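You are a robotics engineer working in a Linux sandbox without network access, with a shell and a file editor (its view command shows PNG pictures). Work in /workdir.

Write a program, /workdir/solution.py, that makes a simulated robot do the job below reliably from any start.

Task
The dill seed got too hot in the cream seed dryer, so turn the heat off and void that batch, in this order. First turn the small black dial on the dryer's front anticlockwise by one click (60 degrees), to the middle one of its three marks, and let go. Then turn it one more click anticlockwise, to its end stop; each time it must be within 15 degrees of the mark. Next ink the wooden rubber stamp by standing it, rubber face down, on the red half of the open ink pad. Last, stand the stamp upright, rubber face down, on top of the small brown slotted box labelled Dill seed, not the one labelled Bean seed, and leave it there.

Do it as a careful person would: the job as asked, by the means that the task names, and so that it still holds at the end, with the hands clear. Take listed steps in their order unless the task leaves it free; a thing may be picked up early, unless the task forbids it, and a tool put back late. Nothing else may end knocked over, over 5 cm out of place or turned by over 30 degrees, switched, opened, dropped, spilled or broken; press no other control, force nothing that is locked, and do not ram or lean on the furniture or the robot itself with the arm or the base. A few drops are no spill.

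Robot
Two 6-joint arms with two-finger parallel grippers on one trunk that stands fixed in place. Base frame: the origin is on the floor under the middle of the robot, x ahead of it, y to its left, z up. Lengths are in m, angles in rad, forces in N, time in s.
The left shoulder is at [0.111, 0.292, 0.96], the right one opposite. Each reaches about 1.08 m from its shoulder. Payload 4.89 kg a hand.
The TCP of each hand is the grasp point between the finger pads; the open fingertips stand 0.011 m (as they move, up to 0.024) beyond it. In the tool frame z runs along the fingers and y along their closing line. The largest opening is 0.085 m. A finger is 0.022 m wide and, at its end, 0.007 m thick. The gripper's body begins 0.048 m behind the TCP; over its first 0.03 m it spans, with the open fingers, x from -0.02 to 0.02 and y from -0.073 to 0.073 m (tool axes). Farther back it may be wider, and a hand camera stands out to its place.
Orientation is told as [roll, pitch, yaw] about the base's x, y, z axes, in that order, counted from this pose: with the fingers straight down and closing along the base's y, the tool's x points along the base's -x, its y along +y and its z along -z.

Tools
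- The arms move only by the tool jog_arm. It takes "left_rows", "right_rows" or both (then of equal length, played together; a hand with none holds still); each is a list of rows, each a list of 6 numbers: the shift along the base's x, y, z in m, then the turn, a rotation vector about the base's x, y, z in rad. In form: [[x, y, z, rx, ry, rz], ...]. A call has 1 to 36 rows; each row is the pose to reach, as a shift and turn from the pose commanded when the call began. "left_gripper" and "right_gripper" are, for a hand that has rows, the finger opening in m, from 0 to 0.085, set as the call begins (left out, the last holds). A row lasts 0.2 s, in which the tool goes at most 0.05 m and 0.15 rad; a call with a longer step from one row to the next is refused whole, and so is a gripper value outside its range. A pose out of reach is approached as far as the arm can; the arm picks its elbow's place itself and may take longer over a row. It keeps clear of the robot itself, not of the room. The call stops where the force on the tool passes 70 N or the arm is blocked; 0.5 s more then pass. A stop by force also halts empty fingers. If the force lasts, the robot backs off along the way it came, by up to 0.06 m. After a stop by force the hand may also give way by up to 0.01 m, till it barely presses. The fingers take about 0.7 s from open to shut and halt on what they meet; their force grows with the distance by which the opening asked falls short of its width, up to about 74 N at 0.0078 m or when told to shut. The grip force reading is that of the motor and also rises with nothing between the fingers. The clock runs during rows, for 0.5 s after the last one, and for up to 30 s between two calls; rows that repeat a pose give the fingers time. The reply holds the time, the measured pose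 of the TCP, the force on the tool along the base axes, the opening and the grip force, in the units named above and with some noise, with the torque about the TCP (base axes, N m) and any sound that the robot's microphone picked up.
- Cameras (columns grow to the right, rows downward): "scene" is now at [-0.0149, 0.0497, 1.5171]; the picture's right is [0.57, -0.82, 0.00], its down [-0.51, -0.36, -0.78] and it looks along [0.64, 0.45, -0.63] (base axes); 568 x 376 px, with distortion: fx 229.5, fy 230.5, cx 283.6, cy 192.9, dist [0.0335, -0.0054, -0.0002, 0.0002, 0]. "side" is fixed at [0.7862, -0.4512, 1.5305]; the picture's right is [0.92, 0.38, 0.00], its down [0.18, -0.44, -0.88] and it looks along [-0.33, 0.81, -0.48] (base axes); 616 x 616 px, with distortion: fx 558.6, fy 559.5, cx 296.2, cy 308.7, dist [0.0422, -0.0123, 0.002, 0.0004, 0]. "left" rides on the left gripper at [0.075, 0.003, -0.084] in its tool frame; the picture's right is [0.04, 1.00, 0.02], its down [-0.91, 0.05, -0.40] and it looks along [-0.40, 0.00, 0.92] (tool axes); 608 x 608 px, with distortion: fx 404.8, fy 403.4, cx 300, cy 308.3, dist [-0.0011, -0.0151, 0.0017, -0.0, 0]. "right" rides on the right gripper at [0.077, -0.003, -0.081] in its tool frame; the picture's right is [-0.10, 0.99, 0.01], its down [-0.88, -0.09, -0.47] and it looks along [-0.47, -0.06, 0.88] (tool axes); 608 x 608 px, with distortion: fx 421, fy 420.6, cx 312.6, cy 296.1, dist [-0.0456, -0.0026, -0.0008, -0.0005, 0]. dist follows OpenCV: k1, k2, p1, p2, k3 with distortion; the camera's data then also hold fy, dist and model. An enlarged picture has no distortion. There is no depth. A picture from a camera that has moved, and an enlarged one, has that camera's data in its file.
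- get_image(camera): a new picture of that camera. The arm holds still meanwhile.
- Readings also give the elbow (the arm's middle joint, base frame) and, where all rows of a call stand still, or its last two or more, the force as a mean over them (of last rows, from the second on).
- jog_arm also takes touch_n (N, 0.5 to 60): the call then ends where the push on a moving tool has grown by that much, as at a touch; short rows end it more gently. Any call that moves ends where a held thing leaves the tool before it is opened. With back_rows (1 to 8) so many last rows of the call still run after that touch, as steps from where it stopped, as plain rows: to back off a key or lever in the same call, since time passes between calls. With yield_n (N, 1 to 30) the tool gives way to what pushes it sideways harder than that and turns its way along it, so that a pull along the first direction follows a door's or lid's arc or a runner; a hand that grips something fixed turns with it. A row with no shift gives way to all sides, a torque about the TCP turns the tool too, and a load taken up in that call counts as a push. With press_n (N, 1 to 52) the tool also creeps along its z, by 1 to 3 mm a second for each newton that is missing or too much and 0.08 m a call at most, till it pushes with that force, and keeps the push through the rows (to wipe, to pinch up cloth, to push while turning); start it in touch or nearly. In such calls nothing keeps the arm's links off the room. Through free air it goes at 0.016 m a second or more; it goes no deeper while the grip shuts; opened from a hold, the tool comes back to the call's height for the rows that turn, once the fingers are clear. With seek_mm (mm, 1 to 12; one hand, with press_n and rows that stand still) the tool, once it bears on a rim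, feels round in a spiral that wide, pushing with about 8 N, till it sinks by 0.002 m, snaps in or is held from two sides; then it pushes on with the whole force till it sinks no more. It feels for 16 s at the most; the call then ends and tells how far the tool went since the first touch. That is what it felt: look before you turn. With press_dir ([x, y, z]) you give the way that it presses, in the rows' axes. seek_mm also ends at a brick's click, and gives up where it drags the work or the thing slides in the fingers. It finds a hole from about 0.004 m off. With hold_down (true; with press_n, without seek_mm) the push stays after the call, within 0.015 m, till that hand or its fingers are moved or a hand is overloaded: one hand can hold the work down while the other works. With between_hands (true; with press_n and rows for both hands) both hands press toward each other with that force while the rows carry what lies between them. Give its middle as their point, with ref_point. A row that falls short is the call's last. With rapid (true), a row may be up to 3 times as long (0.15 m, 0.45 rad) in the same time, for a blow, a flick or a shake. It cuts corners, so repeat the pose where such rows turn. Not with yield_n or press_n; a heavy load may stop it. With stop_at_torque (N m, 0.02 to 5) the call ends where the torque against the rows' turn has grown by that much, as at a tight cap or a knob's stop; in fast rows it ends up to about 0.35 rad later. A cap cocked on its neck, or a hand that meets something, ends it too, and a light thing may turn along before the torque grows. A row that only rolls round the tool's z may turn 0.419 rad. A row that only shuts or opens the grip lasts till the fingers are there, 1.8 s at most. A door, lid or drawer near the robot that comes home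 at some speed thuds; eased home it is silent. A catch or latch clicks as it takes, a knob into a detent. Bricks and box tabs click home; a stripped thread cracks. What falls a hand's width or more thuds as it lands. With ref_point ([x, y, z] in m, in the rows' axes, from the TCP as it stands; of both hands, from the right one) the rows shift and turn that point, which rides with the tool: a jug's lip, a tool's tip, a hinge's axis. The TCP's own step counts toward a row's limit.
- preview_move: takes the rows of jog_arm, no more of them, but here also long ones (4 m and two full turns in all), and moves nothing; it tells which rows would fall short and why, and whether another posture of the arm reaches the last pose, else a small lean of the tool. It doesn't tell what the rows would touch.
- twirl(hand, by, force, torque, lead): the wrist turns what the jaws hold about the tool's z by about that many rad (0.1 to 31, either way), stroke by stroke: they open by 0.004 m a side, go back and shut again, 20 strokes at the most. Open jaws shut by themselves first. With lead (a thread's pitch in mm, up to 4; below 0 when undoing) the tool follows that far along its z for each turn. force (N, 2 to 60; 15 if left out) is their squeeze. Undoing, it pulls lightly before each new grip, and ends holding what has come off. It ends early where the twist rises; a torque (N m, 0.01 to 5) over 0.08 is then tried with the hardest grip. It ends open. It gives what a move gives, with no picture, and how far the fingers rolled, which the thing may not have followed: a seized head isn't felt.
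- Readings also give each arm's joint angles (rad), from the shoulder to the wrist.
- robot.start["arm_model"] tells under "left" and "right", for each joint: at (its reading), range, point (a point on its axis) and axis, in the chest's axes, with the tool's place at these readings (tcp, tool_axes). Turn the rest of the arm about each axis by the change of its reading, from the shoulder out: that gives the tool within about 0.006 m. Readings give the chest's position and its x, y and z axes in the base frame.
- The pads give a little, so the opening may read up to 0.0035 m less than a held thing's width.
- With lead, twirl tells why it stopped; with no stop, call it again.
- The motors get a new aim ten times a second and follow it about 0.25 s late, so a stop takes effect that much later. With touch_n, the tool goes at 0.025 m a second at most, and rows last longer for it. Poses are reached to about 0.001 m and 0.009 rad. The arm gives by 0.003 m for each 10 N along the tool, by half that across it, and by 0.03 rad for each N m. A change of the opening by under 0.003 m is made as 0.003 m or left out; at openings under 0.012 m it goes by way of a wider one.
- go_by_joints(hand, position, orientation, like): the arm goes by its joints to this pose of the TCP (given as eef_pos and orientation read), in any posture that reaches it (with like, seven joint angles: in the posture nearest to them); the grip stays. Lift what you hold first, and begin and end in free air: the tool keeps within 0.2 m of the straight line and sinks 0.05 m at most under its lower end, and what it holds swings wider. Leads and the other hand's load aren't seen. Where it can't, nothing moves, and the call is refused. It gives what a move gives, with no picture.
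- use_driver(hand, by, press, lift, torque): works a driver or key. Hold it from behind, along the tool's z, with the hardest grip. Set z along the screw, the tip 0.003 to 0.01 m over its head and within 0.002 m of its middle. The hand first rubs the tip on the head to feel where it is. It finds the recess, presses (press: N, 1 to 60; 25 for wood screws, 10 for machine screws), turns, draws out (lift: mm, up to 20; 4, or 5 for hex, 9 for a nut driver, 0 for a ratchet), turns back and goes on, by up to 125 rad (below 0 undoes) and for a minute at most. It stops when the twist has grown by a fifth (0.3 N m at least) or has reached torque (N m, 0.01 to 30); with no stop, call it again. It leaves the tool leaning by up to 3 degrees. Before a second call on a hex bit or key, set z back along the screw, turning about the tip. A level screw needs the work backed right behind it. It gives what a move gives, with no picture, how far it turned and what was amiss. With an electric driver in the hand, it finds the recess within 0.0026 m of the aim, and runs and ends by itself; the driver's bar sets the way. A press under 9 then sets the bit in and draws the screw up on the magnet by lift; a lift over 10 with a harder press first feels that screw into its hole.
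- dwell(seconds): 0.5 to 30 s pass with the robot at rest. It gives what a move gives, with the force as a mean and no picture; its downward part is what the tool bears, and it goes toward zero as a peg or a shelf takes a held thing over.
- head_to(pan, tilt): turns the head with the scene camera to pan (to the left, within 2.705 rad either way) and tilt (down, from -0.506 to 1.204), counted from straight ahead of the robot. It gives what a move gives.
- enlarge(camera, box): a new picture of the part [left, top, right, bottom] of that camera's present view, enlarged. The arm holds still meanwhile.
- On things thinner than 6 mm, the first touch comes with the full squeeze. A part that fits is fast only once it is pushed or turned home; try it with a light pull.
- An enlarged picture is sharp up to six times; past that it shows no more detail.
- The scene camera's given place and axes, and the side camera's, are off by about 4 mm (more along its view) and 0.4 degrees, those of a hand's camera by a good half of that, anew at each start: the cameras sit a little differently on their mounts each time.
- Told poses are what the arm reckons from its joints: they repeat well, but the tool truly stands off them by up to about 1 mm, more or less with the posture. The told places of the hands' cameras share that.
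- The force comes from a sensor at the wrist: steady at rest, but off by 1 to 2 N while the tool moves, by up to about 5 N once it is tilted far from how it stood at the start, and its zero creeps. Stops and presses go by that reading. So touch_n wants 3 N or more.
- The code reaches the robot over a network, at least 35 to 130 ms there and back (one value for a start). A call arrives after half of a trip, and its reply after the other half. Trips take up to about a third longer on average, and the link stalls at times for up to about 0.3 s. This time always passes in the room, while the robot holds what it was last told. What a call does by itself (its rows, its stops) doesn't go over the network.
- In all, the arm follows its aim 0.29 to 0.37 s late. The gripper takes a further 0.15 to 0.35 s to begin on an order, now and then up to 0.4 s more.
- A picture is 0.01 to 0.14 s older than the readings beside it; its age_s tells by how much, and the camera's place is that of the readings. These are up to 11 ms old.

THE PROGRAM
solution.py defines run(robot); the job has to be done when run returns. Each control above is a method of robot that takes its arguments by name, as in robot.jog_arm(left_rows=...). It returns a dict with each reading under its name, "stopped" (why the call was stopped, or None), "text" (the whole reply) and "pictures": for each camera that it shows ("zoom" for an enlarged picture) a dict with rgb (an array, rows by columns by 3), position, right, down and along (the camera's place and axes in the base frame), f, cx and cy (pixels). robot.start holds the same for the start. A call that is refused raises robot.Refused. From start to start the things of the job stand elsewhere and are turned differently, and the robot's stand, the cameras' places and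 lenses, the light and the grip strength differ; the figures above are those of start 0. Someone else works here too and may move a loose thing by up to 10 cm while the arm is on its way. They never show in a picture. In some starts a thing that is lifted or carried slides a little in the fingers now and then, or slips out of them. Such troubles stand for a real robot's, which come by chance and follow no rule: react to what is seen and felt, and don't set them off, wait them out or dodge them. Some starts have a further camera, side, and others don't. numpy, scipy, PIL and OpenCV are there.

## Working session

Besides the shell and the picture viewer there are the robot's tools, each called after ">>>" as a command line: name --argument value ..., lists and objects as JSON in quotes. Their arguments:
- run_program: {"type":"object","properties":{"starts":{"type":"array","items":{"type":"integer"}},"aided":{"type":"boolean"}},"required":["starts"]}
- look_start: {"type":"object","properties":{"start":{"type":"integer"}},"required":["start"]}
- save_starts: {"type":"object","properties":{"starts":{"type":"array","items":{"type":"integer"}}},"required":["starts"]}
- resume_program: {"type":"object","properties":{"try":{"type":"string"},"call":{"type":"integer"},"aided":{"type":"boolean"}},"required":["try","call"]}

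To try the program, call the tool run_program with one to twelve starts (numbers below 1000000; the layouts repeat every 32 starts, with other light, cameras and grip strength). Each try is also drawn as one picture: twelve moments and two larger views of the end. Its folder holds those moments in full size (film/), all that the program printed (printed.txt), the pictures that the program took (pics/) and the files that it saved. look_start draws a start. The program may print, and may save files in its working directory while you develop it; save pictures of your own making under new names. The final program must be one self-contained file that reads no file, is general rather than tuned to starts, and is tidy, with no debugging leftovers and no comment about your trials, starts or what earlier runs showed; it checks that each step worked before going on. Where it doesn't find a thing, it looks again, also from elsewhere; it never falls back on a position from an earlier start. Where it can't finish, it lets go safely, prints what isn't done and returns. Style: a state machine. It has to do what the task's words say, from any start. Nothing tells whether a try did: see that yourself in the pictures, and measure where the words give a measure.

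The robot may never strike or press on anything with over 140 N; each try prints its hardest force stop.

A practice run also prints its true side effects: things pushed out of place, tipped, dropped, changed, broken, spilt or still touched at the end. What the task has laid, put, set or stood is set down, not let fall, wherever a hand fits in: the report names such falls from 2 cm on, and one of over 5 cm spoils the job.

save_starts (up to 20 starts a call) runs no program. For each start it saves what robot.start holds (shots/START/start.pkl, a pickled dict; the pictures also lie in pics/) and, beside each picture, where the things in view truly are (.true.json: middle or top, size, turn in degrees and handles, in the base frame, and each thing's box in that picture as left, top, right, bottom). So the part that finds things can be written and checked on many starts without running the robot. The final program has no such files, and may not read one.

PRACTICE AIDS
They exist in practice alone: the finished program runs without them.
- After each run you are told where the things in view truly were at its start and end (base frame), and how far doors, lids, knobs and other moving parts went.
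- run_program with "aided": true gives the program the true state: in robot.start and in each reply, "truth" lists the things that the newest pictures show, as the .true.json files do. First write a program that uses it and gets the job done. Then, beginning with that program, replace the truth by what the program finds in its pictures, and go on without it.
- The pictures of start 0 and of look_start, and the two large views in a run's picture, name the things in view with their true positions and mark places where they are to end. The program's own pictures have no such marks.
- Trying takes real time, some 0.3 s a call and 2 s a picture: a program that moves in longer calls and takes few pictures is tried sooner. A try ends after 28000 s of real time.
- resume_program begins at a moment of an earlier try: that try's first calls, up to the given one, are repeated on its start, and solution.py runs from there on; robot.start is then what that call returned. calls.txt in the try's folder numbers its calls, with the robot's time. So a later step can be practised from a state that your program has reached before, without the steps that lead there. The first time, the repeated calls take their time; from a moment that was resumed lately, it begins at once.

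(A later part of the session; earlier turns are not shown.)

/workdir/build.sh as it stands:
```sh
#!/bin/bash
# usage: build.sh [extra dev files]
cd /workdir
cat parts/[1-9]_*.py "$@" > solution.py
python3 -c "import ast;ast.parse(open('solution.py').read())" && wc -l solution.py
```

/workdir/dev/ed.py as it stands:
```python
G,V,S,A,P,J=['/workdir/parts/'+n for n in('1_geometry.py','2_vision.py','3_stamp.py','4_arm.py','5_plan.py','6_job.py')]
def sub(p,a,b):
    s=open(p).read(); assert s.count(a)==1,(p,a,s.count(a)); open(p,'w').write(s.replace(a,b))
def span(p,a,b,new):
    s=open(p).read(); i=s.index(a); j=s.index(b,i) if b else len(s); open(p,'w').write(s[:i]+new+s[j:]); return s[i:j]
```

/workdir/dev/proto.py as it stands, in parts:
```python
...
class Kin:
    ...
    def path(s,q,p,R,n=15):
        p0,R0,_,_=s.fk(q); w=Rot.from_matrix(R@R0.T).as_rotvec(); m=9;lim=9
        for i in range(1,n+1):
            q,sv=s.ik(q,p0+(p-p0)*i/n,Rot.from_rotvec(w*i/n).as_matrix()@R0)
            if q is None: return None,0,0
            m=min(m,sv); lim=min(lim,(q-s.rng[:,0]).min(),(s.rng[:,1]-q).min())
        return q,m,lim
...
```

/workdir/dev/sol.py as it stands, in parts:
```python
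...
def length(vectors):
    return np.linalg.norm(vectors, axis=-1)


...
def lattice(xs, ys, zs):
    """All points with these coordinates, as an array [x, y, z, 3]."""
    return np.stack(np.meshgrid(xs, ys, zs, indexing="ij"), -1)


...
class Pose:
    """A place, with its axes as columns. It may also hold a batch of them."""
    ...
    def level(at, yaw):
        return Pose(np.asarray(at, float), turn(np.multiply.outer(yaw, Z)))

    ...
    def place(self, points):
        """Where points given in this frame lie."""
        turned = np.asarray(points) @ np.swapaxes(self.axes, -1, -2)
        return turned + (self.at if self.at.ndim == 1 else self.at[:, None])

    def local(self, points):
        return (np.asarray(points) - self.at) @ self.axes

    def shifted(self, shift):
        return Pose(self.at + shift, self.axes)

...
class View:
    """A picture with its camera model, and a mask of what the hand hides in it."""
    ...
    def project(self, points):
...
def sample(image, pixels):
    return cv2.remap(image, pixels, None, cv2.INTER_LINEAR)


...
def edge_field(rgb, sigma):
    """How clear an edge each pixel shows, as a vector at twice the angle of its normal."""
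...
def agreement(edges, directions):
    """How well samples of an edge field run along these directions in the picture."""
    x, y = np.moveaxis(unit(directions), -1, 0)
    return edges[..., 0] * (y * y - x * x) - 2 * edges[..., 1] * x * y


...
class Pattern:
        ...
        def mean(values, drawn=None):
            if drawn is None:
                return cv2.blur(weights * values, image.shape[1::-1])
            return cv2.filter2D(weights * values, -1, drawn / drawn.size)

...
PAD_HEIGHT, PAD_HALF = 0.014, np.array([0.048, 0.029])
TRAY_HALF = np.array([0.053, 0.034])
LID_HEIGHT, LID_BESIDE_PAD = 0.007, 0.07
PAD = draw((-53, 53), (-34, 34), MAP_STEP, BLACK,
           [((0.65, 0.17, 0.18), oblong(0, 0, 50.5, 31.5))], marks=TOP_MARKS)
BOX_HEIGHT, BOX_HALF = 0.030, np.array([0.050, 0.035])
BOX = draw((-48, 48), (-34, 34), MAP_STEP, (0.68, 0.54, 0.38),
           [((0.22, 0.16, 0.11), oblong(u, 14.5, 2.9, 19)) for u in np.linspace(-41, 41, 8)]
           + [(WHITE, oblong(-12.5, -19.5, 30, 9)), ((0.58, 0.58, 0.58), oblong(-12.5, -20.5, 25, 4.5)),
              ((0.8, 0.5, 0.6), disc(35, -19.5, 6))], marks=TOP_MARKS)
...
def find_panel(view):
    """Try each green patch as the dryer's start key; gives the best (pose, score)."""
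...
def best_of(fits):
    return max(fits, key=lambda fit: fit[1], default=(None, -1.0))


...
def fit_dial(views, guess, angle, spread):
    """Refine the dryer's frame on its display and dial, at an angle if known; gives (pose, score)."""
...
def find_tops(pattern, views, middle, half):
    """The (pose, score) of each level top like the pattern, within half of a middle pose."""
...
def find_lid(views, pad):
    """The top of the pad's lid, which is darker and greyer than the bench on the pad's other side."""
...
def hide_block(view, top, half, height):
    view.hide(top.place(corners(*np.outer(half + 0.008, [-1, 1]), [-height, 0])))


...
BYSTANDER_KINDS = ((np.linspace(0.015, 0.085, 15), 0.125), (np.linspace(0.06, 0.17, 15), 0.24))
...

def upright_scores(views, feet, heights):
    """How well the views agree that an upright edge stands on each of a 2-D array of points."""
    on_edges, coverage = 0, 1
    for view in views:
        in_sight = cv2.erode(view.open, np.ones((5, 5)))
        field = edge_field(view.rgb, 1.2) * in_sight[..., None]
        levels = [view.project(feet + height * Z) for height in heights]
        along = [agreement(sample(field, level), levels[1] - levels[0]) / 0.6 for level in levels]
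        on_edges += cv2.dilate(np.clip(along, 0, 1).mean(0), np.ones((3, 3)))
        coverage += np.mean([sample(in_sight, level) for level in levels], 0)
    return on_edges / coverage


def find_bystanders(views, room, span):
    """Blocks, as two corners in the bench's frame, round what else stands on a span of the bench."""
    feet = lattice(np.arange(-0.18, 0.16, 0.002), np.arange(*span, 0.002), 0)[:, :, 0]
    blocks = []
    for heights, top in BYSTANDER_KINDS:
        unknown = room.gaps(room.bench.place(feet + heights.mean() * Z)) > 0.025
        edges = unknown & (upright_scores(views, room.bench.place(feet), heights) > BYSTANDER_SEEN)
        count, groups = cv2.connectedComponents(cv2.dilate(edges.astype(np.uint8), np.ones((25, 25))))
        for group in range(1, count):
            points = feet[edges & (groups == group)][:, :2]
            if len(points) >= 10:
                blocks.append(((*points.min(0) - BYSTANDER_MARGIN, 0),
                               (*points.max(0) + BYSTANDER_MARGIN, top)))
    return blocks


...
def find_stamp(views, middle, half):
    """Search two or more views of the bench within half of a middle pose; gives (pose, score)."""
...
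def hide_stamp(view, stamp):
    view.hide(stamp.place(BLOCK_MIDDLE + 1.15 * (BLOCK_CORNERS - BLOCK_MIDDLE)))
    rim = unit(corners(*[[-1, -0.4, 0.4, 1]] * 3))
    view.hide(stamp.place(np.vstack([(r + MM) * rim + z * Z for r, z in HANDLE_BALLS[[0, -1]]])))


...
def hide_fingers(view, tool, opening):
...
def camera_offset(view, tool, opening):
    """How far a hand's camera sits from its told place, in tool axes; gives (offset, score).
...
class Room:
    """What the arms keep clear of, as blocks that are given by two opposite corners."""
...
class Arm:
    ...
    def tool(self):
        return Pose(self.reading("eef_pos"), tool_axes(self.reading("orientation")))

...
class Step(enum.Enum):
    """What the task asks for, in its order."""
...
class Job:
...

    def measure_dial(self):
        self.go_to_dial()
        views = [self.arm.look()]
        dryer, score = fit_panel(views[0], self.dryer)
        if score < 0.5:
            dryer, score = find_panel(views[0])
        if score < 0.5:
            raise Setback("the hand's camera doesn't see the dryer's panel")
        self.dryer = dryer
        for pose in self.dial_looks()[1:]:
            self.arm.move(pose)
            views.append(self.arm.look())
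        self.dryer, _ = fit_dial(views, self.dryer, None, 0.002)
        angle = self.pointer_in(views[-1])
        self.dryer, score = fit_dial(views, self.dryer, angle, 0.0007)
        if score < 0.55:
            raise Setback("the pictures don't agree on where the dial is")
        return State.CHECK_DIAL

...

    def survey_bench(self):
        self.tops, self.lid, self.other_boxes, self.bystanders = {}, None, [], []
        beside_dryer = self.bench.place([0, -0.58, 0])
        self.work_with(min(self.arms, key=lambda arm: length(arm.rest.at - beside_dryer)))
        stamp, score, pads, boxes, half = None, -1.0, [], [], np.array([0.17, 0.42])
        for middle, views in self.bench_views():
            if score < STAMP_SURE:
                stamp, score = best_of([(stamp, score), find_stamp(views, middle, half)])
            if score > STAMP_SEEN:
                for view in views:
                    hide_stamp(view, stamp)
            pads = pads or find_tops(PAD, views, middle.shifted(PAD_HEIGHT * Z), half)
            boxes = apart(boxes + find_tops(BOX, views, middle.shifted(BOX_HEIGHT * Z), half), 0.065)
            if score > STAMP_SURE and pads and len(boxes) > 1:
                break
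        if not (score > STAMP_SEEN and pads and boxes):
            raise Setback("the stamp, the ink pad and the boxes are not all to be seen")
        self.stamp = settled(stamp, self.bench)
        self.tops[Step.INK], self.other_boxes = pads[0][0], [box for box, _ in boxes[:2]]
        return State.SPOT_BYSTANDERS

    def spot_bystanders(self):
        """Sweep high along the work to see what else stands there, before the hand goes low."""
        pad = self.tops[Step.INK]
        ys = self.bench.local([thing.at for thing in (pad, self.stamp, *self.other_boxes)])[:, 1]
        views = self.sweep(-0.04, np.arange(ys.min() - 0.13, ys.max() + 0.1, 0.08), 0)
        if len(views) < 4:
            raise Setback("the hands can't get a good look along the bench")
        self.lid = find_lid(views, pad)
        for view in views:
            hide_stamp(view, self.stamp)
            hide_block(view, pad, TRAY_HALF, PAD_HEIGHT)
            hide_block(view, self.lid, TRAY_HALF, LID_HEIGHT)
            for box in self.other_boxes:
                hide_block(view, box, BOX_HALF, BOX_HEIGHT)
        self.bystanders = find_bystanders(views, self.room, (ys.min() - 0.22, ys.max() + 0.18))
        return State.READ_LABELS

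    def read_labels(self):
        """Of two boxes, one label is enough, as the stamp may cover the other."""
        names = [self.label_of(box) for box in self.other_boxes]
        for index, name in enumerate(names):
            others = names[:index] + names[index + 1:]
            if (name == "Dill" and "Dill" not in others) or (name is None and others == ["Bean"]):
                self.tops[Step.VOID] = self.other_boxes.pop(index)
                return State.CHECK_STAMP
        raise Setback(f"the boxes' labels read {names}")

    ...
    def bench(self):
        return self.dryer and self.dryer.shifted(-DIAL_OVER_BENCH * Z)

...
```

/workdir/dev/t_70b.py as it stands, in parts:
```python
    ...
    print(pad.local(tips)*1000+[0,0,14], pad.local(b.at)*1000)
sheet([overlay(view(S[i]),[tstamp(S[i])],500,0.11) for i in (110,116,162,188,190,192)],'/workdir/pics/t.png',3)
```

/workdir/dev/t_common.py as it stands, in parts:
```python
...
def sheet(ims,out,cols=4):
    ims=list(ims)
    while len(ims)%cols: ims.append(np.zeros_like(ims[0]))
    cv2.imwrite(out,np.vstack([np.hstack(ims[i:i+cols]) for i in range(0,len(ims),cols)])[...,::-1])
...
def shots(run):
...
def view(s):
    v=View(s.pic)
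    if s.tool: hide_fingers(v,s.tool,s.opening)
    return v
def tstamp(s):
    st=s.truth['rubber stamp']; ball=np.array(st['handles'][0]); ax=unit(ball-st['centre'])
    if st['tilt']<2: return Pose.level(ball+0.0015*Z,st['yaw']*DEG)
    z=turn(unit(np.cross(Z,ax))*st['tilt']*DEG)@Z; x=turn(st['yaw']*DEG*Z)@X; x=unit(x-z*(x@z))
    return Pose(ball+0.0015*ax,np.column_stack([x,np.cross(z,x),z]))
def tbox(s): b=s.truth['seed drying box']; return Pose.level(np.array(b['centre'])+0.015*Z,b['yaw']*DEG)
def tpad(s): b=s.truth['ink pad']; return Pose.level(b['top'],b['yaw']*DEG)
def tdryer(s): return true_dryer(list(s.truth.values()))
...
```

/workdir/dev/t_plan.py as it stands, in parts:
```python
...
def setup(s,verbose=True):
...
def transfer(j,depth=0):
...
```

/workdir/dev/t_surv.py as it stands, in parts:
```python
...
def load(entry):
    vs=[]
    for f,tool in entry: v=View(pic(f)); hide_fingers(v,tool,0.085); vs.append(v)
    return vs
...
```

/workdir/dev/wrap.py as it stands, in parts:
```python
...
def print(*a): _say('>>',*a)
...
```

```bash
cd /workdir/dev && export OMP_NUM_THREADS=1; grep -h bystanders ../runs/025_start76/trace.txt | head -1; cat > t_x.py <<'E'
from t_common import *
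S=[s for s in shots('025_start76').values() if s.state=='spot_bystanders' and 95<s.i<=113]
b=tdryer(S[-1]).shifted(-0.252*Z); pad=tpad(S[-1]); views=[view(s) for s in S]; lid=find_lid(views,pad)
for v in views:
    hide_stamp(v,tstamp(S[-1])); hide_block(v,pad,TRAY_HALF,PAD_HEIGHT); hide_block(v,lid,TRAY_HALF,LID_HEIGHT); hide_block(v,tbox(S[-1]),BOX_HALF,BOX_HEIGHT)
feet=lattice(np.arange(-0.18,-0.08,0.002),np.arange(-0.83,-0.73,0.002),0)[:,:,0]; H=BYSTANDER_KINDS[0][0]
sc=upright_scores(views,b.place(feet),H); i=np.unravel_index(sc.argmax(),sc.shape); print(sc.max(),feet[i]*1000,(sc>0.55).sum())
ims=[]
for v in views[:6]:
    f=length(edge_field(v.rgb,1.2)); im=(np.clip(v.rgb*(0.5+0.5*v.open[...,None])+f[...,None]*[0,0,0.8]*v.open[...,None],0,1)*255).astype(np.uint8)
    for p in v.project(b.place(feet[i]+H[:,None]*Z)).astype(int): cv2.circle(im,tuple(p),1,(0,255,0),-1)
    ims.append(im[:400])
sheet(ims,'/workdir/pics/t.png',2)
E
python3 t_x.py
```

```text
    find_bystanders #51 (9, [[-152, -804, 0, -116, -764, 125], [-10, -976, 0, 26, -944, 240]]) 2.1s
0.6328831 [-134. -784.    0.] 5
```

View /workdir/pics/t.png

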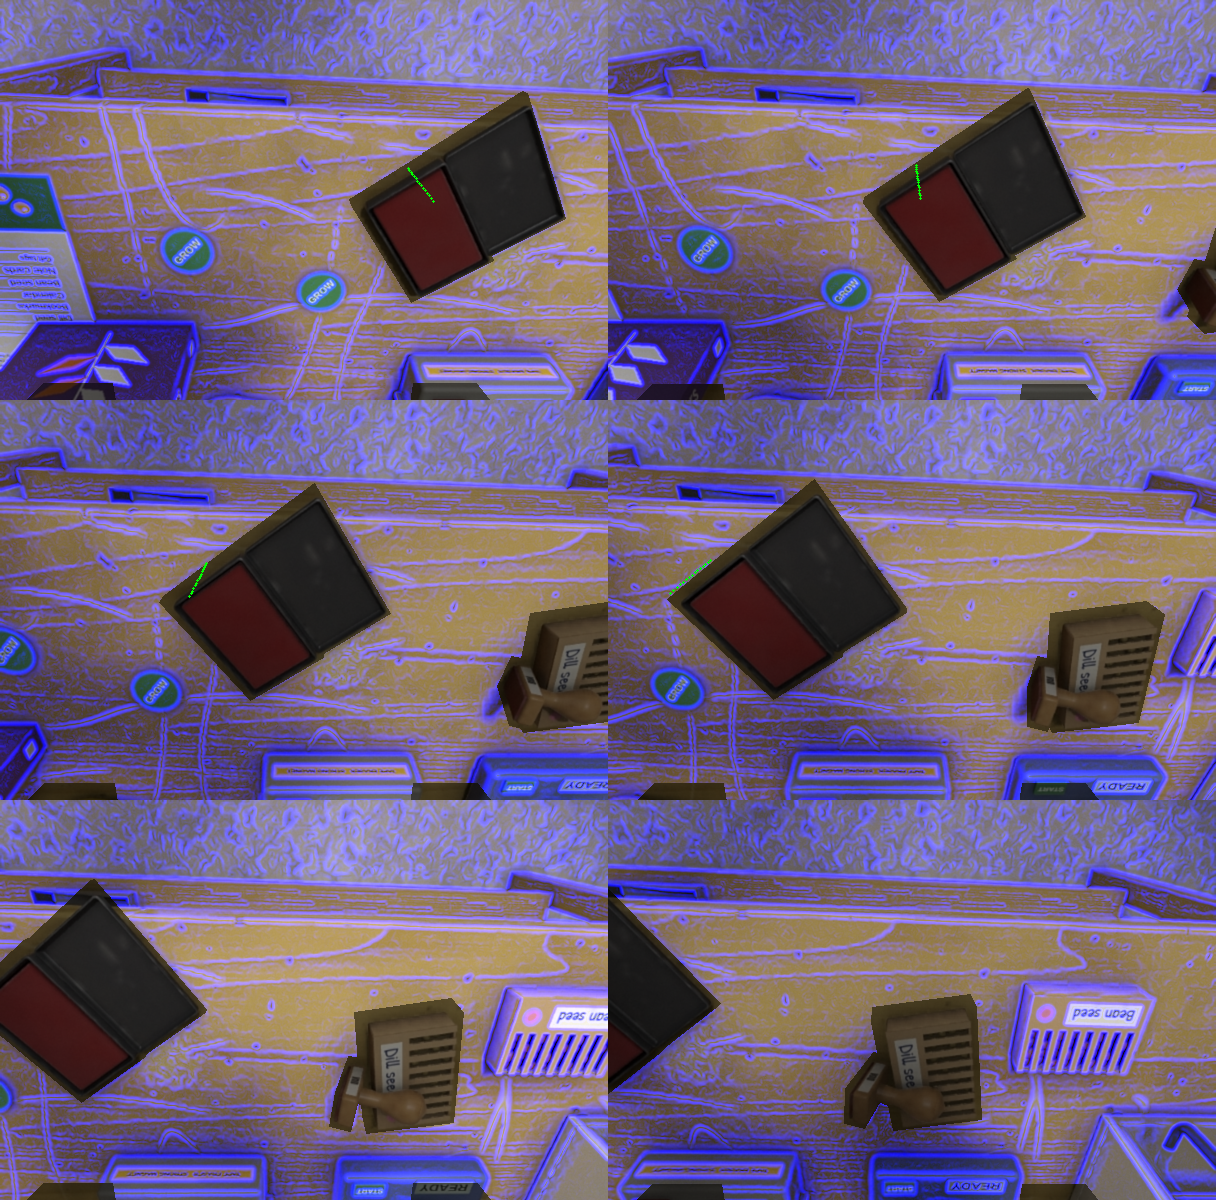

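```bash
cd /workdir/dev && export OMP_NUM_THREADS=1; python3 - <<'E'
from ed import *
span(V,'def upright_scores','def find_bystanders','''def upright_scores(views, feet, heights):
    """How well the views agree that an upright edge stands on each of a 2-D array of points."""
    def best_nearby(samples):
        return cv2.dilate(np.clip(samples, 0, 1).mean(0), np.ones((3, 3)))

    on_edges, coverage = 0, 1
    for view in views:
        in_sight = cv2.erode(view.open, np.ones((5, 5)))
        field = edge_field(view.rgb, 1.2) * in_sight[..., None] / 0.6
        levels = [view.project(feet + height * Z) for height in heights]
        on_edges += best_nearby([agreement(sample(field, at), levels[1] - levels[0]) for at in levels])
        coverage += best_nearby([sample(in_sight, at) for at in levels])
    return on_edges / coverage


''')
E
cat > t_byall.py <<'E'
from t_common import *
import os
CACHE='/workdir/dev/by_cache'; os.makedirs(CACHE,exist_ok=True)
runs=[r for r in sorted(glob.glob('/workdir/runs/01[78]_*')+glob.glob('/workdir/runs/02[1-35]_*'))]
seen=set(); runs=[r for r in runs if not (r.split('start')[1] in seen or seen.add(r.split('start')[1]))]
for run in runs[int(sys.argv[1])::2]:
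    A=list(shots(run).values()); i0=min(s.i for s in A if s.state=='read_labels')
    S=[s for s in A if s.state=='spot_bystanders' and s.i<i0]
    f=f'{CACHE}/{os.path.basename(run)}.pkl'
    def cv(s):
        v=View(s.pic); v.camera=v.camera.shifted(s.tool.axes@offs[s.cam]); hide_fingers(v,s.tool,s.opening); return v
    if os.path.exists(f): offs,dry,st,pad,boxes=pickle.load(open(f,'rb'))
    else:
        offs={}
        for c in('left','right'):
            offs[c]=best_of([(np.zeros(3),0.55)]+[camera_offset(View(s.pic),s.tool,s.opening) for s in [s for s in A if s.cam==c and not s.zoom and s.opening>0.083][:6:2]])[0]
        dv=[cv(s) for s in A if s.state=='measure_dial'][:4]; dry=fit_dial(dv,find_panel(dv[0])[0],None,0.002)[0]; b=dry.shifted(-0.252*Z)
        sv=[cv(s) for s in A if s.state=='survey_bench'][:3]; m=b@Pose.level([-0.04,-0.52,0],0); half=np.array([.17,.42])
        st=find_stamp(sv,m,half)[0]
        for v in sv: hide_stamp(v,st)
        pad=find_tops(PAD,sv,m.shifted(PAD_HEIGHT*Z),half)[0][0]; boxes=[x for x,_ in find_tops(BOX,sv,m.shifted(BOX_HEIGHT*Z),half)][:2]
        pickle.dump((offs,dry,st,pad,boxes),open(f,'wb'))
    b=dry.shifted(-0.252*Z); views=[cv(s) for s in S]; lid=find_lid(views,pad)
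    for v in views:
        hide_stamp(v,st); hide_block(v,pad,TRAY_HALF,PAD_HEIGHT); hide_block(v,lid,TRAY_HALF,LID_HEIGHT)
        for x in boxes: hide_block(v,x,BOX_HALF,BOX_HEIGHT)
    ys=b.local([t.at for t in(pad,st,*boxes)])[:,1]
    o=find_bystanders(views,Room(b,pad,lid,boxes,[]),(ys.min()-0.22,ys.max()+0.18))
    old=[l for l in open(run+'/trace.txt') if 'find_bystanders' in l][0].split(', ',1)[1].rsplit(')',1)[0].replace(' ','')
    print(run.split('start')[1],str(np.round(np.array(o).reshape(-1,6)*1000).astype(int).tolist()).replace(' ',''),'was',old.count('[')-1,flush=True)
E
(timeout 2400 python3 t_byall.py 0 > /tmp/b0.txt 2>&1 &) ; sleep 3; timeout 2400 python3 t_byall.py 1 > /tmp/b1.txt 2>&1; sleep 45; cat /tmp/b0.txt /tmp/b1.txt
```

```text
Traceback (most recent call last):
  File "/workdir/dev/t_byall.py", line 17, in <module>
    dv=[cv(s) for s in A if s.state=='measure_dial'][:4]; dry=fit_dial(dv,find_panel(dv[0])[0],None,0.002)[0]; b=dry.shifted(-0.252*Z)
                                                              ~~~~~~~~^^^^^^^^^^^^^^^^^^^^^^^^^^^^^^^^^^^^
  File "/workdir/dev/sol.py", line 358, in fit_dial
    row, fit = climb(score, [*guess.at, guess.yaw, 1], [spread] * 3 + [6 * spread, 0.004],
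                              ^^^^^^^^
AttributeError: 'NoneType' object has no attribute 'at'
Traceback (most recent call last):
  File "/workdir/dev/t_byall.py", line 17, in <module>
    dv=[cv(s) for s in A if s.state=='measure_dial'][:4]; dry=fit_dial(dv,find_panel(dv[0])[0],None,0.002)[0]; b=dry.shifted(-0.252*Z)
                                                              ~~~~~~~~^^^^^^^^^^^^^^^^^^^^^^^^^^^^^^^^^^^^
  File "/workdir/dev/sol.py", line 358, in fit_dial
    row, fit = climb(score, [*guess.at, guess.yaw, 1], [spread] * 3 + [6 * spread, 0.004],
                              ^^^^^^^^
AttributeError: 'NoneType' object has no attribute 'at'
```

```bash
cd /workdir/dev && export OMP_NUM_THREADS=1; sed -i "s/fit_dial(dv,find_panel(dv\[0\])\[0\],None,0.002)/fit_dial(dv,fit_panel(dv[0],find_panel(view([s for s in A if s.state=='find_dryer'][-1]))[0])[0],None,0.002)/" t_byall.py; (timeout 2400 python3 t_byall.py 0 > /tmp/b0.txt 2>&1 &) ; sleep 3; timeout 2400 python3 t_byall.py 1 > /tmp/b1.txt 2>&1; sleep 45; cat /tmp/b0.txt /tmp/b1.txt
```

```text
Still running in the background as job /tmp/bash_jobs.1000/434248a3534e (pid 10161).
```

```bash
cat /tmp/b0.txt /tmp/b1.txt
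```

```text
107 [[-138,-245,0,-52,-135,125],[-94,-1003,0,-2,-949,125],[-100,-1003,0,-10,-941,240]] was 3
113 [[-82,-170,0,-40,-132,240]] was 1
124 [[-126,-203,0,-76,-139,125],[-130,-199,0,-92,-161,240],[-42,-299,0,-10,-267,240]] was 3
59 [] was 0
91 [] was 0
160 [[-30,-995,0,6,-963,240]] was 1
162 [] was 0
164 [] was 0
166 [[-38,-999,0,22,-957,125],[-70,-999,0,18,-955,240]] was 2
168 [] was 0
170 [] was 0
1 [[-92,-44,0,-40,-14,125]] was 1
47 [] was 0
70 [[-40,-1002,0,24,-962,125],[-50,-1002,0,18,-958,240]] was 2
74 [] was 0
69 [] was 0
112 [[-184,-953,0,-88,-869,125]] was 1
116 [[-14,-633,0,60,-559,125],[-36,-631,0,52,-567,240]] was 2
148 [[-8,-633,0,60,-555,125],[-28,-631,0,54,-569,240]] was 2
84 [[-10,-635,0,60,-555,125],[-28,-631,0,70,-563,240]] was 2
97 [[-90,-51,0,-42,-17,125]] was 1
161 [[-74,-45,0,-44,-17,125]] was 0
163 [[-154,-976,0,-114,-930,125],[-176,-976,0,-114,-918,240]] was 2
165 [] was 0
167 [] was 0
169 [] was 0
171 [[-144,-246,0,-50,-138,125],[-106,-1002,0,-20,-954,125],[26,-764,0,60,-730,125],[-116,-1002,0,-22,-948,240]] was 3
35 [[-162,-971,0,-126,-933,125],[32,-757,0,60,-727,125],[-180,-971,0,-126,-925,240]] was 2
64 [] was 0
67 [[-156,-974,0,-118,-932,125],[-178,-974,0,-118,-922,240]] was 2
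79 [] was 0
76 [[-16,-986,0,26,-946,240]] was 2
```

```bash
cd /workdir/dev && export OMP_NUM_THREADS=1; cat > t_x.py <<'E'
from t_common import *
ims=[]
for run in('018_start171','021_start35'):
    offs,dry,st,pad,boxes=pickle.load(open(f'by_cache/{run}.pkl','rb'))
    def cv(s):
        v=View(s.pic); v.camera=v.camera.shifted(s.tool.axes@offs[s.cam]); hide_fingers(v,s.tool,s.opening); return v
    views=[cv(s) for s in shots(run).values() if s.state=='spot_bystanders']; b=dry.shifted(-0.252*Z); lid=find_lid(views,pad)
    for v in views:
        hide_stamp(v,st); hide_block(v,pad,TRAY_HALF,PAD_HEIGHT); hide_block(v,lid,TRAY_HALF,LID_HEIGHT)
    feet=lattice(np.arange(0.0,0.05,0.002),np.arange(-0.8,-0.7,0.002),0)[:,:,0]; H=BYSTANDER_KINDS[0][0]
    sc=upright_scores(views,b.place(feet),H); i=np.unravel_index(sc.argmax(),sc.shape); print(sc.max(),feet[i]*1000,(sc>0.55).sum(),b.local(pad.at)*1000)
    for v in views[:4]:
        im=(v.rgb*(0.5+0.5*v.open[...,None])*255).astype(np.uint8)
        for p in v.project(b.place(feet[i]+H[:,None]*Z)).astype(int): cv2.circle(im,tuple(p),1,(0,255,0),-1)
        ims.append(cv2.resize(im,(380,380)))
sheet(ims,'/workdir/pics/t.png',4)
E
python3 t_x.py
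```

```text
0.727459 [  46. -746.    0.] 24 [ -78.9 -769.9   14. ]
0.704235 [  48. -742.    0.] 12 [-134.1 -739.2   14. ]
```

View /workdir/pics/t.png

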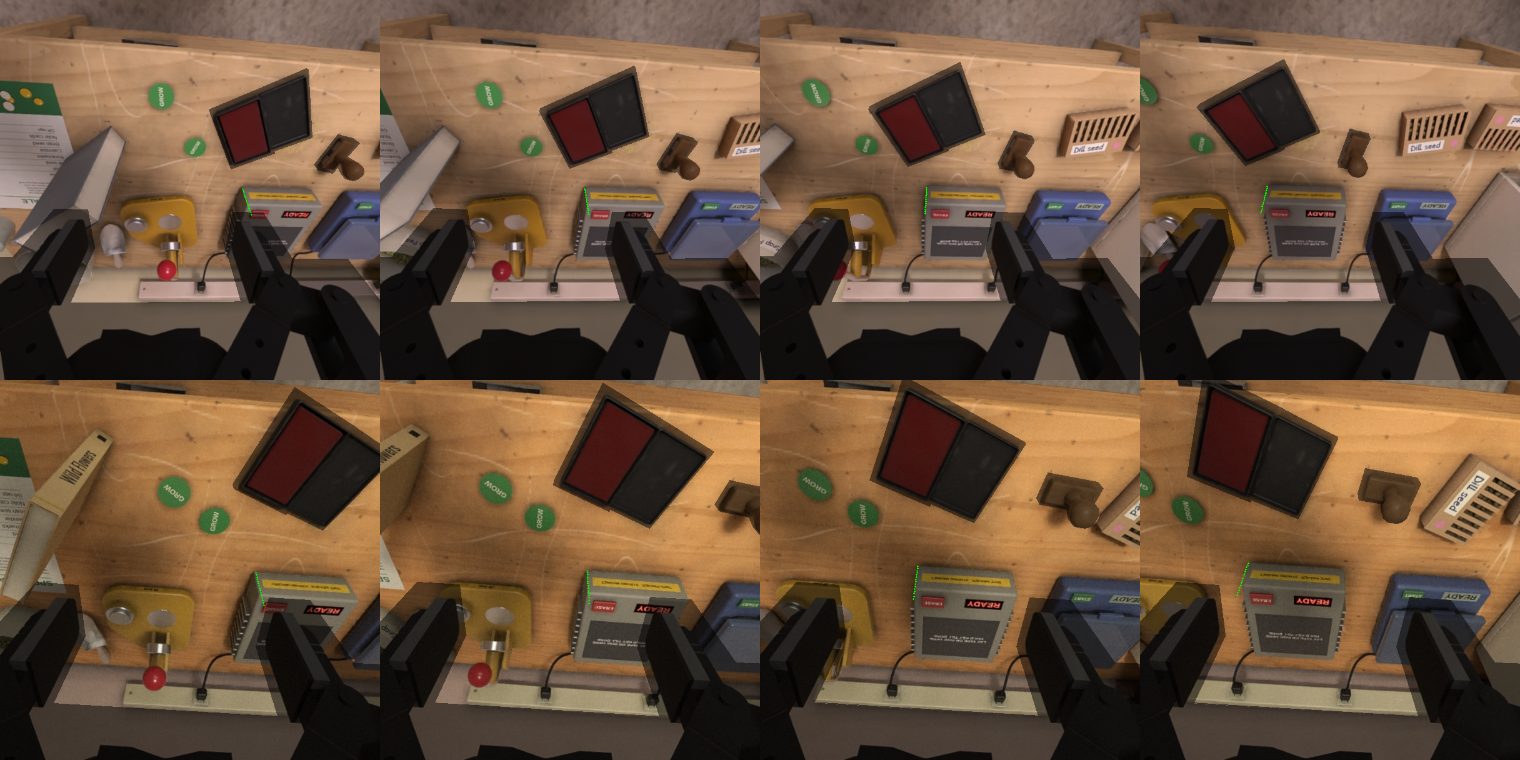

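```bash
cd /workdir/dev && export OMP_NUM_THREADS=1; cat > t_x.py <<'E'
from t_plan import *
bad=0; xs=[]
for s in range(32):
    j=setup(s,False); j.todo=j.todo[2:]; j.bystanders=[((.022,-.768,0),(.06,-.725,.125))]
    xs.append(j.bench.local(j.tops[Step.INK].at)[:2]*1000)
    try:
        for _ in range(2): r=transfer(j); j.todo.pop(0); assert 'SHIFT' not in r,r
    except (Setback,AssertionError) as e: print(s,xs[-1],e); bad+=1
print(bad,np.min(xs,0),np.max(xs,0))
E
python3 t_x.py
```

```text
0 [-154.5 -771.8] [  10.  -619.1]
```

```bash
cd /workdir && printf '\nJob.MOST_SETBACKS=4\n' > dev/few.py && ./build.sh dev/wrap.py dev/few.py && grep -m1 -A3 'slipped out' runs/025_start76/trace.txt | cut -c1-60
```

```text
1692 solution.py
>> Setback in CARRY_STAMP: the stamp has slipped out of the 
RECOVER #71 right t 160.7 op 0.0292 0.3 F [-0.4 -0.7  0.6]
WITHDRAW #71 right t 160.7 op 0.0292 0.3 F [-0.4 -0.7  0.6]
CHECK_STAMP #75 right t 170.1 op 0.0851 0.0 F [ 0.1 -0.7 -0.
```

>>> resume_program --try "025_start67" --call 78 --aided true

```text
start 67: the program ran to its end; ended at 561 s after 143 calls; force stops 0; side effects: none; picture: runs/026_start67/film.png
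truly, at the start (base frame, m): seed dryer heat dial middle [0.736, 0.337, 1.106], turned to 60.0 degrees (shut -60.0, open 60.0); rubber stamp middle [0.726, -0.213, 0.893], turned 90.0 degrees; ink pad top [0.707, -0.415, 0.868], turned -16.0 degrees; seed drying box middle [0.722, -0.108, 0.869], turned -15.0 degrees; seed dryer start key middle [0.763, 0.133, 1.106], slid to -0.0 (shut 0.0, open 0.003)
truly, at the end (base frame, m): seed dryer heat dial middle [0.736, 0.337, 1.106], turned to -60.0 degrees (shut -60.0, open 60.0); rubber stamp middle [0.723, -0.11, 0.923], turned -12.0 degrees; ink pad top [0.707, -0.415, 0.868], turned -16.0 degrees; seed drying box middle [0.722, -0.107, 0.869], turned -14.0 degrees
truly, parts that move: seed dryer heat dial turns from -60 (shut) to 60 (open) degrees: 60 at the start, -60 to 60 on the way, -60 at the end; seed dryer start key slides from 0 (shut) to 3 (open) mm: -0 at the start, -0 to -0 on the way, -0 at the end; seed dryer door turns from 0 (shut) to 100 (open) degrees: 0 at the start, 0 to 0 on the way, 0 at the end; disc polisher start key slides from 0 (shut) to 3 (open) mm: -0 at the start, -0 to -0 on the way, -0 at the end; disc polisher lid turns from 0 (shut) to 95 (open) degrees: -0 at the start, -0 to -0 on the way, -0 at the end; tape eraser erase key slides from 0 (shut) to 3 (open) mm: -0 at the start, -0 to -0 on the way, -0 at the end; badge press arm turns from 0 (shut) to 32 (open) degrees: -0 at the start, -0 to -0 on the way, -0 at the end
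The job is done. cpu 159
```

>>> resume_program --try "022_start74" --call 77 --aided true

```text
start 74: the program ran to its end; ended at 561 s after 136 calls; force stops 0; side effects: none; picture: runs/027_start74/film.png
truly, at the start (base frame, m): seed dryer heat dial middle [0.771, 0.428, 1.119], turned to 60.0 degrees (shut -60.0, open 60.0); rubber stamp middle [0.692, -0.159, 0.906], turned -96.0 degrees; ink pad top [0.721, -0.241, 0.881], turned -166.0 degrees; seed drying box middle [0.698, -0.044, 0.882], turned -140.0 degrees
truly, at the end (base frame, m): seed dryer heat dial middle [0.771, 0.428, 1.119], turned to -59.7 degrees (shut -60.0, open 60.0); rubber stamp middle [0.697, -0.044, 0.936], turned 40.0 degrees; ink pad top [0.721, -0.242, 0.881], turned -166.0 degrees; seed drying box middle [0.699, -0.044, 0.882], turned -140.0 degrees
truly, parts that move: seed dryer heat dial turns from -60 (shut) to 60 (open) degrees: 60 at the start, -59.7 to 60 on the way, -59.7 at the end; seed dryer start key slides from 0 (shut) to 3 (open) mm: -0 at the start, -0 to -0 on the way, -0 at the end; seed dryer door turns from 0 (shut) to 100 (open) degrees: 0 at the start, 0 to 0 on the way, 0 at the end; disc polisher start key slides from 0 (shut) to 3 (open) mm: -0 at the start, -0 to -0 on the way, -0 at the end; disc polisher lid turns from 0 (shut) to 95 (open) degrees: -0 at the start, -0 to -0 on the way, -0 at the end; tape eraser erase key slides from 0 (shut) to 3 (open) mm: -0 at the start, -0 to -0 on the way, -0 at the end; badge press arm turns from 0 (shut) to 32 (open) degrees: -0 at the start, -0 to -0 on the way, -0 at the end
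The job is done. cpu 140
```

>>> resume_program --try "022_start70" --call 186 --aided true

```text
start 70: the program ran to its end; ended at 1241 s after 289 calls; force stops 0; side effects: none; picture: runs/028_start70/film.png
truly, at the start (base frame, m): seed dryer heat dial middle [0.768, -0.246, 1.113], turned to 60.0 degrees (shut -60.0, open 60.0); rubber stamp middle [0.292, -0.598, 0.9], turned -31.0 degrees; ink pad top [0.194, -0.758, 0.875], turned -61.0 degrees; seed drying box middle [0.406, -0.542, 0.876], turned 60.0 degrees
truly, at the end (base frame, m): seed dryer heat dial middle [0.768, -0.246, 1.113], turned to -59.9 degrees (shut -60.0, open 60.0); rubber stamp middle [0.405, -0.544, 0.93], turned -154.0 degrees; ink pad top [0.182, -0.746, 0.875], turned -66.0 degrees; seed drying box middle [0.406, -0.542, 0.876], turned 60.0 degrees; seed dryer start key middle [0.628, -0.396, 1.113], slid to -0.0 (shut 0.0, open 0.003); disc polisher start key middle [0.499, -0.649, 0.903], slid to -0.0 (shut 0.0, open 0.003)
truly, parts that move: seed dryer heat dial turns from -60 (shut) to 60 (open) degrees: 60 at the start, -60 to 60 on the way, -59.9 at the end; seed dryer start key slides from 0 (shut) to 3 (open) mm: -0 at the start, -0 to -0 on the way, -0 at the end; disc polisher start key slides from 0 (shut) to 3 (open) mm: -0 at the start, -0 to -0 on the way, -0 at the end; seed dryer door turns from 0 (shut) to 100 (open) degrees: 0 at the start, 0 to 0 on the way, 0 at the end; disc polisher lid turns from 0 (shut) to 95 (open) degrees: -0 at the start, -0 to -0 on the way, -0 at the end; tape eraser erase key slides from 0 (shut) to 3 (open) mm: -0 at the start, -0 to -0 on the way, -0 at the end; badge press arm turns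 from 0 (shut) to 32 (open) degrees: -0 at the start, -0 to -0 on the way, -0 at the end
Setback in CARRY_STAMP: the stamp has slipped out of the fingers
Setback in CARRY_STAMP: the stamp has slipped out of the fingers
Setback in CHECK_STAMP: the stamp is not where it was last seen
Setback in CHECK_STAMP: the hand can't get a good look at the stamp
The job is done. cpu 420
```

```bash
cd /workdir && sed -n '/SURVEY/,$p' runs/028_start70/trace.txt | grep -vE 'RECOVER|WITHDRAW|FIND_TARGET|read_label|READ_L|camera_off|SPOT_BY' | cut -c1-125 | head -90
```

```text
SURVEY_BENCH #26 left t 482.1 op 0.0848 0.0 F [-0.6 -0.4  1.3]
    find_stamp #32 (0.43, 'err [264.8, 52.6, 16.6] tilt 73/107 dyaw 68') 15.2s
    find_tops #32 ('pad', []) 8.6s
    find_tops #32 ('box', [(0.96, [77, 119, -1]), (0.95, [-2, 0, -1])]) 10.4s
    find_stamp #38 (0.42, 'err [360.2, 389.6, 13.1] tilt 27/107 dyaw -62') 15.1s
    find_tops #38 ('pad', []) 8.7s
    find_tops #38 ('box', [(0.95, [77, 119, -1]), (0.94, [-1, -1, -1])]) 10.2s
    find_stamp #44 (0.62, 'err [1.3, 1.5, 0.7] tilt 104/107 dyaw -0') 15.4s
    find_tops #44 ('pad', [(0.83, [-2, 1, -1])]) 9.2s
    find_tops #44 ('box', [(0.94, [-1, 0, -1]), (0.94, [77, 120, -1])]) 10.6s
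    find_bystanders #64 (10, [[-48, -1057, 0, 26, -959, 125], [-68, -1025, 0, 26, -959, 240]]) 2.3s
CHECK_STAMP #70 right t 619.7 op 0.0851 0.1 F [ 0.4 -0.2 -1. ]
    find_stamp #76 (0.62, 'err [2.1, 0.6, -0.3] tilt 105/107 dyaw -0') 7.1s
PICK_STAMP #76 right t 628.4 op 0.0851 0.1 F [-0.1  0.7 -0.5]
    plan_pick #76 ('right', [9.0, -44.0, 12.0]) 0.2s
    stamp_in_place #78 (True, 0.61, 'err [3.2, 1.2, 0.1] tilt 105/107 dyaw 0')
    stamp_in_place #80 (True, 0.6, 'err [6.0, 2.0, -1.6] tilt 107/107 dyaw -0')
CARRY_STAMP #81 right t 647.8 op 0.0312 27.0 F [-0.4  1.  -3. ]
CHECK_LOAD #83 right t 659.2 op 0.0312 27.2 F [ 1.7 -2.4 -1.4]
    slide_in #84 ('steady', 'err [-0.8, 0.3, -1.9] tilt 0/2 dyaw 0') 2.8s
STAND_STAMP #84 right t 659.2 op 0.0312 27.2 F [ 1.7 -2.4 -1.4]
   stop: stopped in row 25 (right hand): the force on the tool changed by as much as was asked; the
    find_tops #87 ('pad', []) 1.1s
    spot_target #87 (False, 0.0, [-2, 1, -1])
CHECK_STAMP #89 right t 674.2 op 0.0525 0.1 F [ 1.4 -2.3 -1.7]
    find_stamp #95 (0.69, 'err [0.1, 0.4, -1.2] tilt 1/0 dyaw 1') 8.8s
    find_tops #95 ('pad', [(0.79, [-2, 1, -1])]) 3.6s
    spot_target #95 (True, 0.79, [-2, 1, -1])
PICK_STAMP #95 right t 684.1 op 0.0851 0.1 F [ 0.   0.3 -1.4]
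    plan_pick #95 ('right', [0.0, -0.0, -56.0]) 0.5s
    stamp_in_place #97 (True, 0.6, 'err [-0.8, 1.3, -0.6] tilt 1/0 dyaw 1')
    stamp_in_place #99 (True, 0.71, 'err [0.5, -0.0, -2.8] tilt 0/0 dyaw 2')
CARRY_STAMP #100 right t 708.3 op 0.0301 20.8 F [ 0.5 -0.5  0.5]
CHECK_LOAD #101 right t 712.0 op 0.0301 20.2 F [ 0.6 -0.4 -1. ]
    slide_in #102 ('steady', 'err [-0.1, -0.6, -1.4] tilt 0/0 dyaw -0') 2.6s
    find_tops #103 ('pad', [(0.81, [-1, 0, -1])]) 1.3s
    spot_target #103 (True, 0.82, [-1, 0, -1])
STAND_STAMP #103 right t 712.0 op 0.0301 20.2 F [ 0.6 -0.4 -1. ]
   stop: stopped in row 25 (right hand): the force on the tool changed by as much as was asked; the
    find_tops #106 ('pad', [(0.78, [0, 0, -1])]) 1.3s
    spot_target #106 (True, 0.79, [-1, 0, -1])
CHECK_STAMP #108 right t 728.6 op 0.052 0.1 F [ 0.4 -0.8 -0.8]
    find_stamp #114 (0.68, 'err [0.1, 1.1, -0.5] tilt 1/0 dyaw 1') 11.1s
    find_tops #114 ('pad', [(0.78, [-2, 1, -1])]) 3.8s
    spot_target #114 (True, 0.78, [-2, 1, -1])
>> Done: ink the stamp on the pad.
PICK_STAMP #114 right t 736.6 op 0.0851 0.0 F [ 0.3  0.  -1.3]
    plan_pick #114 ('right', [0.0, -0.0, -20.0]) 0.5s
    stamp_in_place #116 (True, 0.62, 'err [-1.4, 1.1, 1.6] tilt 0/0 dyaw 1')
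    stamp_in_place #118 (True, 0.7, 'err [-0.1, 0.7, -1.9] tilt 1/0 dyaw 1')
CARRY_STAMP #119 right t 762.3 op 0.0307 26.7 F [ 0.7 -0.6  0.4]
   stop: stopped in row 16 (right hand): the held thing left the tool; the commanded pose is now th
>> Setback in CARRY_STAMP: the stamp has slipped out of the fingers
CHECK_STAMP #124 right t 773.9 op 0.0851 0.0 F [ 0.  -1.1 -0.5]
    find_stamp #130 (0.61, 'err [-1.0, 0.3, -1.4] tilt 1/0 dyaw 0') 11.5s
CHECK_STAMP #130 right t 783.2 op 0.0851 0.2 F [ 0.3  0.1 -2.1]
    find_stamp #136 (0.68, 'err [-0.7, 0.2, -0.9] tilt 0/0 dyaw 0') 9.0s
PICK_STAMP #136 right t 805.5 op 0.0851 0.1 F [-0.1 -0.3 -1.2]
    plan_pick #136 ('right', [0.0, -0.0, -42.0]) 0.5s
    stamp_in_place #138 (True, 0.66, 'err [-1.4, 1.0, 0.7] tilt 1/0 dyaw -0')
    stamp_in_place #140 (True, 0.64, 'err [-0.6, 0.5, -2.3] tilt 1/0 dyaw 0')
CARRY_STAMP #141 right t 825.8 op 0.0312 26.4 F [ 0.9 -0.2  0.4]
   stop: stopped in row 15 (right hand): the held thing left the tool; the commanded pose is now th
>> Setback in CARRY_STAMP: the stamp has slipped out of the fingers
CHECK_STAMP #146 right t 837.6 op 0.0851 0.0 F [ 0.2 -0.6 -0.4]
    find_stamp #152 (0.34, 'err [21.5, -114.1, -1.5] tilt 50/89 dyaw 89') 13.4s
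>> Setback in CHECK_STAMP: the stamp is not where it was last seen
SURVEY_BENCH #154 right t 866.2 op 0.0851 0.1 F [ 0.1 -1.1 -0.1]
    find_stamp #160 (0.64, 'err [-3.1, -1.0, 0.5] tilt 86/89 dyaw -0') 14.8s
    find_tops #160 ('pad', [(0.91, [-2, 0, -1])]) 8.8s
    find_tops #160 ('box', [(0.96, [77, 119, -1]), (0.95, [-2, 0, -1])]) 10.3s
    find_bystanders #178 (9, [[-30, -1001, 0, 26, -961, 125], [-62, -1001, 0, 26, -957, 240]]) 2.0s
CHECK_STAMP #184 right t 924.7 op 0.0851 0.0 F [ 0.9 -1.1 -0.6]
    find_stamp #190 (0.74, 'err [-2.8, -1.2, -0.0] tilt 87/89 dyaw -0') 13.6s
PICK_STAMP #190 right t 932.5 op 0.0851 0.0 F [ 0.  -0.5 -1.8]
    plan_pick #190 None 0.0s
SHIFT_STAMP #190 right t 932.5 op 0.0851 0.0 F [ 0.  -0.5 -1.8]
    plan_pick #190 ('right', [11.0, 11.0, -45.0]) 0.3s
    stamp_in_place #192 (True, 0.73, 'err [-1.9, -0.5, 0.9] tilt 85/89 dyaw 0')
    stamp_in_place #194 (True, 0.62, 'err [-1.0, 0.4, -0.1] tilt 86/89 dyaw 0')
   stop: stopped in row 34 (right hand): the force on the tool changed by as much as was asked; the
CHECK_STAMP #199 right t 974.3 op 0.0525 0.0 F [ 0.  -1.2 -1.1]
    find_stamp #205 (0.72, 'err [-2.0, 1.9, -1.1] tilt 90/89 dyaw -0') 13.4s
PICK_STAMP #205 right t 982.4 op 0.0851 0.1 F [ 0.3 -0.1 -1.4]
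    plan_pick #205 ('right', [11.0, 11.0, -45.0]) 0.3s
    stamp_in_place #207 (True, 0.75, 'err [-1.6, 2.1, -0.5] tilt 87/89 dyaw 0')
    stamp_in_place #209 (True, 0.72, 'err [-1.1, 1.6, -0.4] tilt 89/89 dyaw -0')
CARRY_STAMP #210 right t 1007.7 op 0.0312 32.4 F [ 0.4 -0.8 -0.4]
CHECK_LOAD #211 right t 1015.6 op 0.0312 31.5 F [-1.   1.  -3.6]
    slide_in #212 ('steady', 'err [0.9, -0.7, -2.8] tilt 0/4 dyaw 0') 2.7s
```

```bash
cd /workdir && sed -n '/CHECK_LOAD #211/,$p' runs/028_start70/trace.txt | grep -vE 'FIND_TARGET|read_label|READ_L|camera_off|SPOT_BY' | cut -c1-125 | head -24; cd dev; python3 - <<'E'
import pickle,numpy as np
L=pickle.load(open('/workdir/runs/028_start70/log.pkl','rb')); last=None
for i,(n,k,r,st) in enumerate(L):
    t=[t for t in r.get('truth') or [] if t['name']=='ink pad' and 'top' in t]
    if t and (last is None or np.abs(np.array(t[0]['top'])-last).max()>0.001): last=np.array(t[0]['top']); print(i,st,last,t[0]['yaw'])
for i in range(211,222):
    n,k,r,st=L[i]
    if n=='jog_arm': print(i,st,r['right_eef_pos'],r['right_orientation'],r['right_joint angles'])
E
```

```text
CHECK_LOAD #211 right t 1015.6 op 0.0312 31.5 F [-1.   1.  -3.6]
    slide_in #212 ('steady', 'err [0.9, -0.7, -2.8] tilt 0/4 dyaw 0') 2.7s
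STAND_STAMP #212 right t 1015.6 op 0.0312 31.5 F [-1.   1.  -3.6]
   stop: stopped in row 15 (right hand): the force on the tool changed by as much as was asked; the
    find_tops #215 ('box', []) 1.2s
    spot_target #215 (False, 0.43, [-2, 0, -1])
CHECK_STAMP #217 right t 1028.3 op 0.0525 0.0 F [-0.9  0.5 -3.5]
>> Setback in CHECK_STAMP: the hand can't get a good look at the stamp
RECOVER #217 right t 1028.3 op 0.0525 0.0 F [-0.9  0.5 -3.5]
WITHDRAW #217 right t 1028.3 op 0.0525 0.0 F [-0.9  0.5 -3.5]
SURVEY_BENCH #221 right t 1037.1 op 0.0851 0.1 F [ 0.4 -0.5 -0.5]
    find_stamp #227 (0.46, 'err [-1.5, 0.7, -1.6] tilt 2/0 dyaw -0') 14.6s
    find_tops #227 ('pad', [(0.9, [-2, 1, -1])]) 8.7s
    find_tops #227 ('box', [(0.96, [77, 119, -1]), (0.84, [-2, 0, -1])]) 10.3s
    find_stamp #233 (0.43, 'err [77.9, 157.5, -63.6] tilt 26/0 dyaw 14') 15.5s
    find_tops #233 ('box', [(0.95, [77, 119, -1]), (0.82, [-1, -1, -1])]) 10.4s
    find_stamp #239 (0.4, 'err [-92.4, -276.1, -75.3] tilt 56/0 dyaw 50') 15.7s
    find_tops #239 ('box', [(0.94, [77, 120, -1]), (0.8, [-1, 1, -1])]) 10.3s
    find_stamp #245 (0.49, 'err [-0.6, -0.0, -1.1] tilt 4/0 dyaw -0') 15.1s
    find_tops #245 ('box', [(0.96, [77, 120, -1]), (0.79, [-27, 15, -1])]) 10.4s
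    find_bystanders #263 (9, [[-30, -1001, 0, 26, -961, 125], [-38, -1001, 0, 26, -959, 240]]) 2.0s
CHECK_STAMP #281 right t 1207.3 op 0.0851 0.0 F [-1.1 -0.1  0. ]
    find_stamp #287 (0.51, 'err [-1.5, 0.1, -1.0] tilt 1/0 dyaw 1') 13.2s
    find_tops #287 ('box', [(0.96, [78, 119, -1]), (0.87, [-1, 0, -1])]) 5.5s
0 None [ 0.183 -0.744  0.875] -66.0
142 carry_stamp [ 0.182 -0.746  0.875] -66.0
211 carry_stamp [0.3984, -0.5294, 0.9722] [-0.002, -1.309, -1.122] [-0.141, 0.483, 0.0, 2.71, 4.316, 2.505, 0.368]
213 stand_stamp [0.3978, -0.5302, 0.9723] [-0.003, -1.309, -1.12] [-0.145, 0.483, 0.0, 2.712, 4.32, 2.501, 0.367]
214 stand_stamp [0.3976, -0.5303, 0.9544] [-0.003, -1.309, -1.12] [-0.145, 0.583, 0.0, 2.707, 4.412, 2.499, 0.367]
216 stand_stamp [0.3976, -0.5302, 0.9544] [-0.003, -1.309, -1.12] [-0.145, 0.585, 0.0, 2.707, 4.414, 2.501, 0.367]
217 stand_stamp [0.3791, -0.4919, 0.9658] [-0.005, -1.309, -1.118] [0.023, 0.489, 0.0, 2.737, 4.218, 2.649, 0.52]
218 withdraw [0.3791, -0.4919, 0.9658] [-0.003, -1.309, -1.121] [0.023, 0.489, 0.0, 2.737, 4.218, 2.648, 0.52]
219 withdraw [0.3791, -0.4919, 0.9658] [-0.003, -1.309, -1.121] [0.023, 0.489, 0.0, 2.737, 4.218, 2.648, 0.52]
220 withdraw [0.3524, -0.4643, 1.1066] [0.028, -1.309, -1.152] [0.159, -0.346, 0.0, 2.653, 3.121, 2.754, 0.726]
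221 withdraw [0.3802, -0.5513, 1.3003] [0.0, -0.003, 0.0] [-0.789, -0.314, 0.0, 1.414, 1.103, 1.569, -0.789]
```

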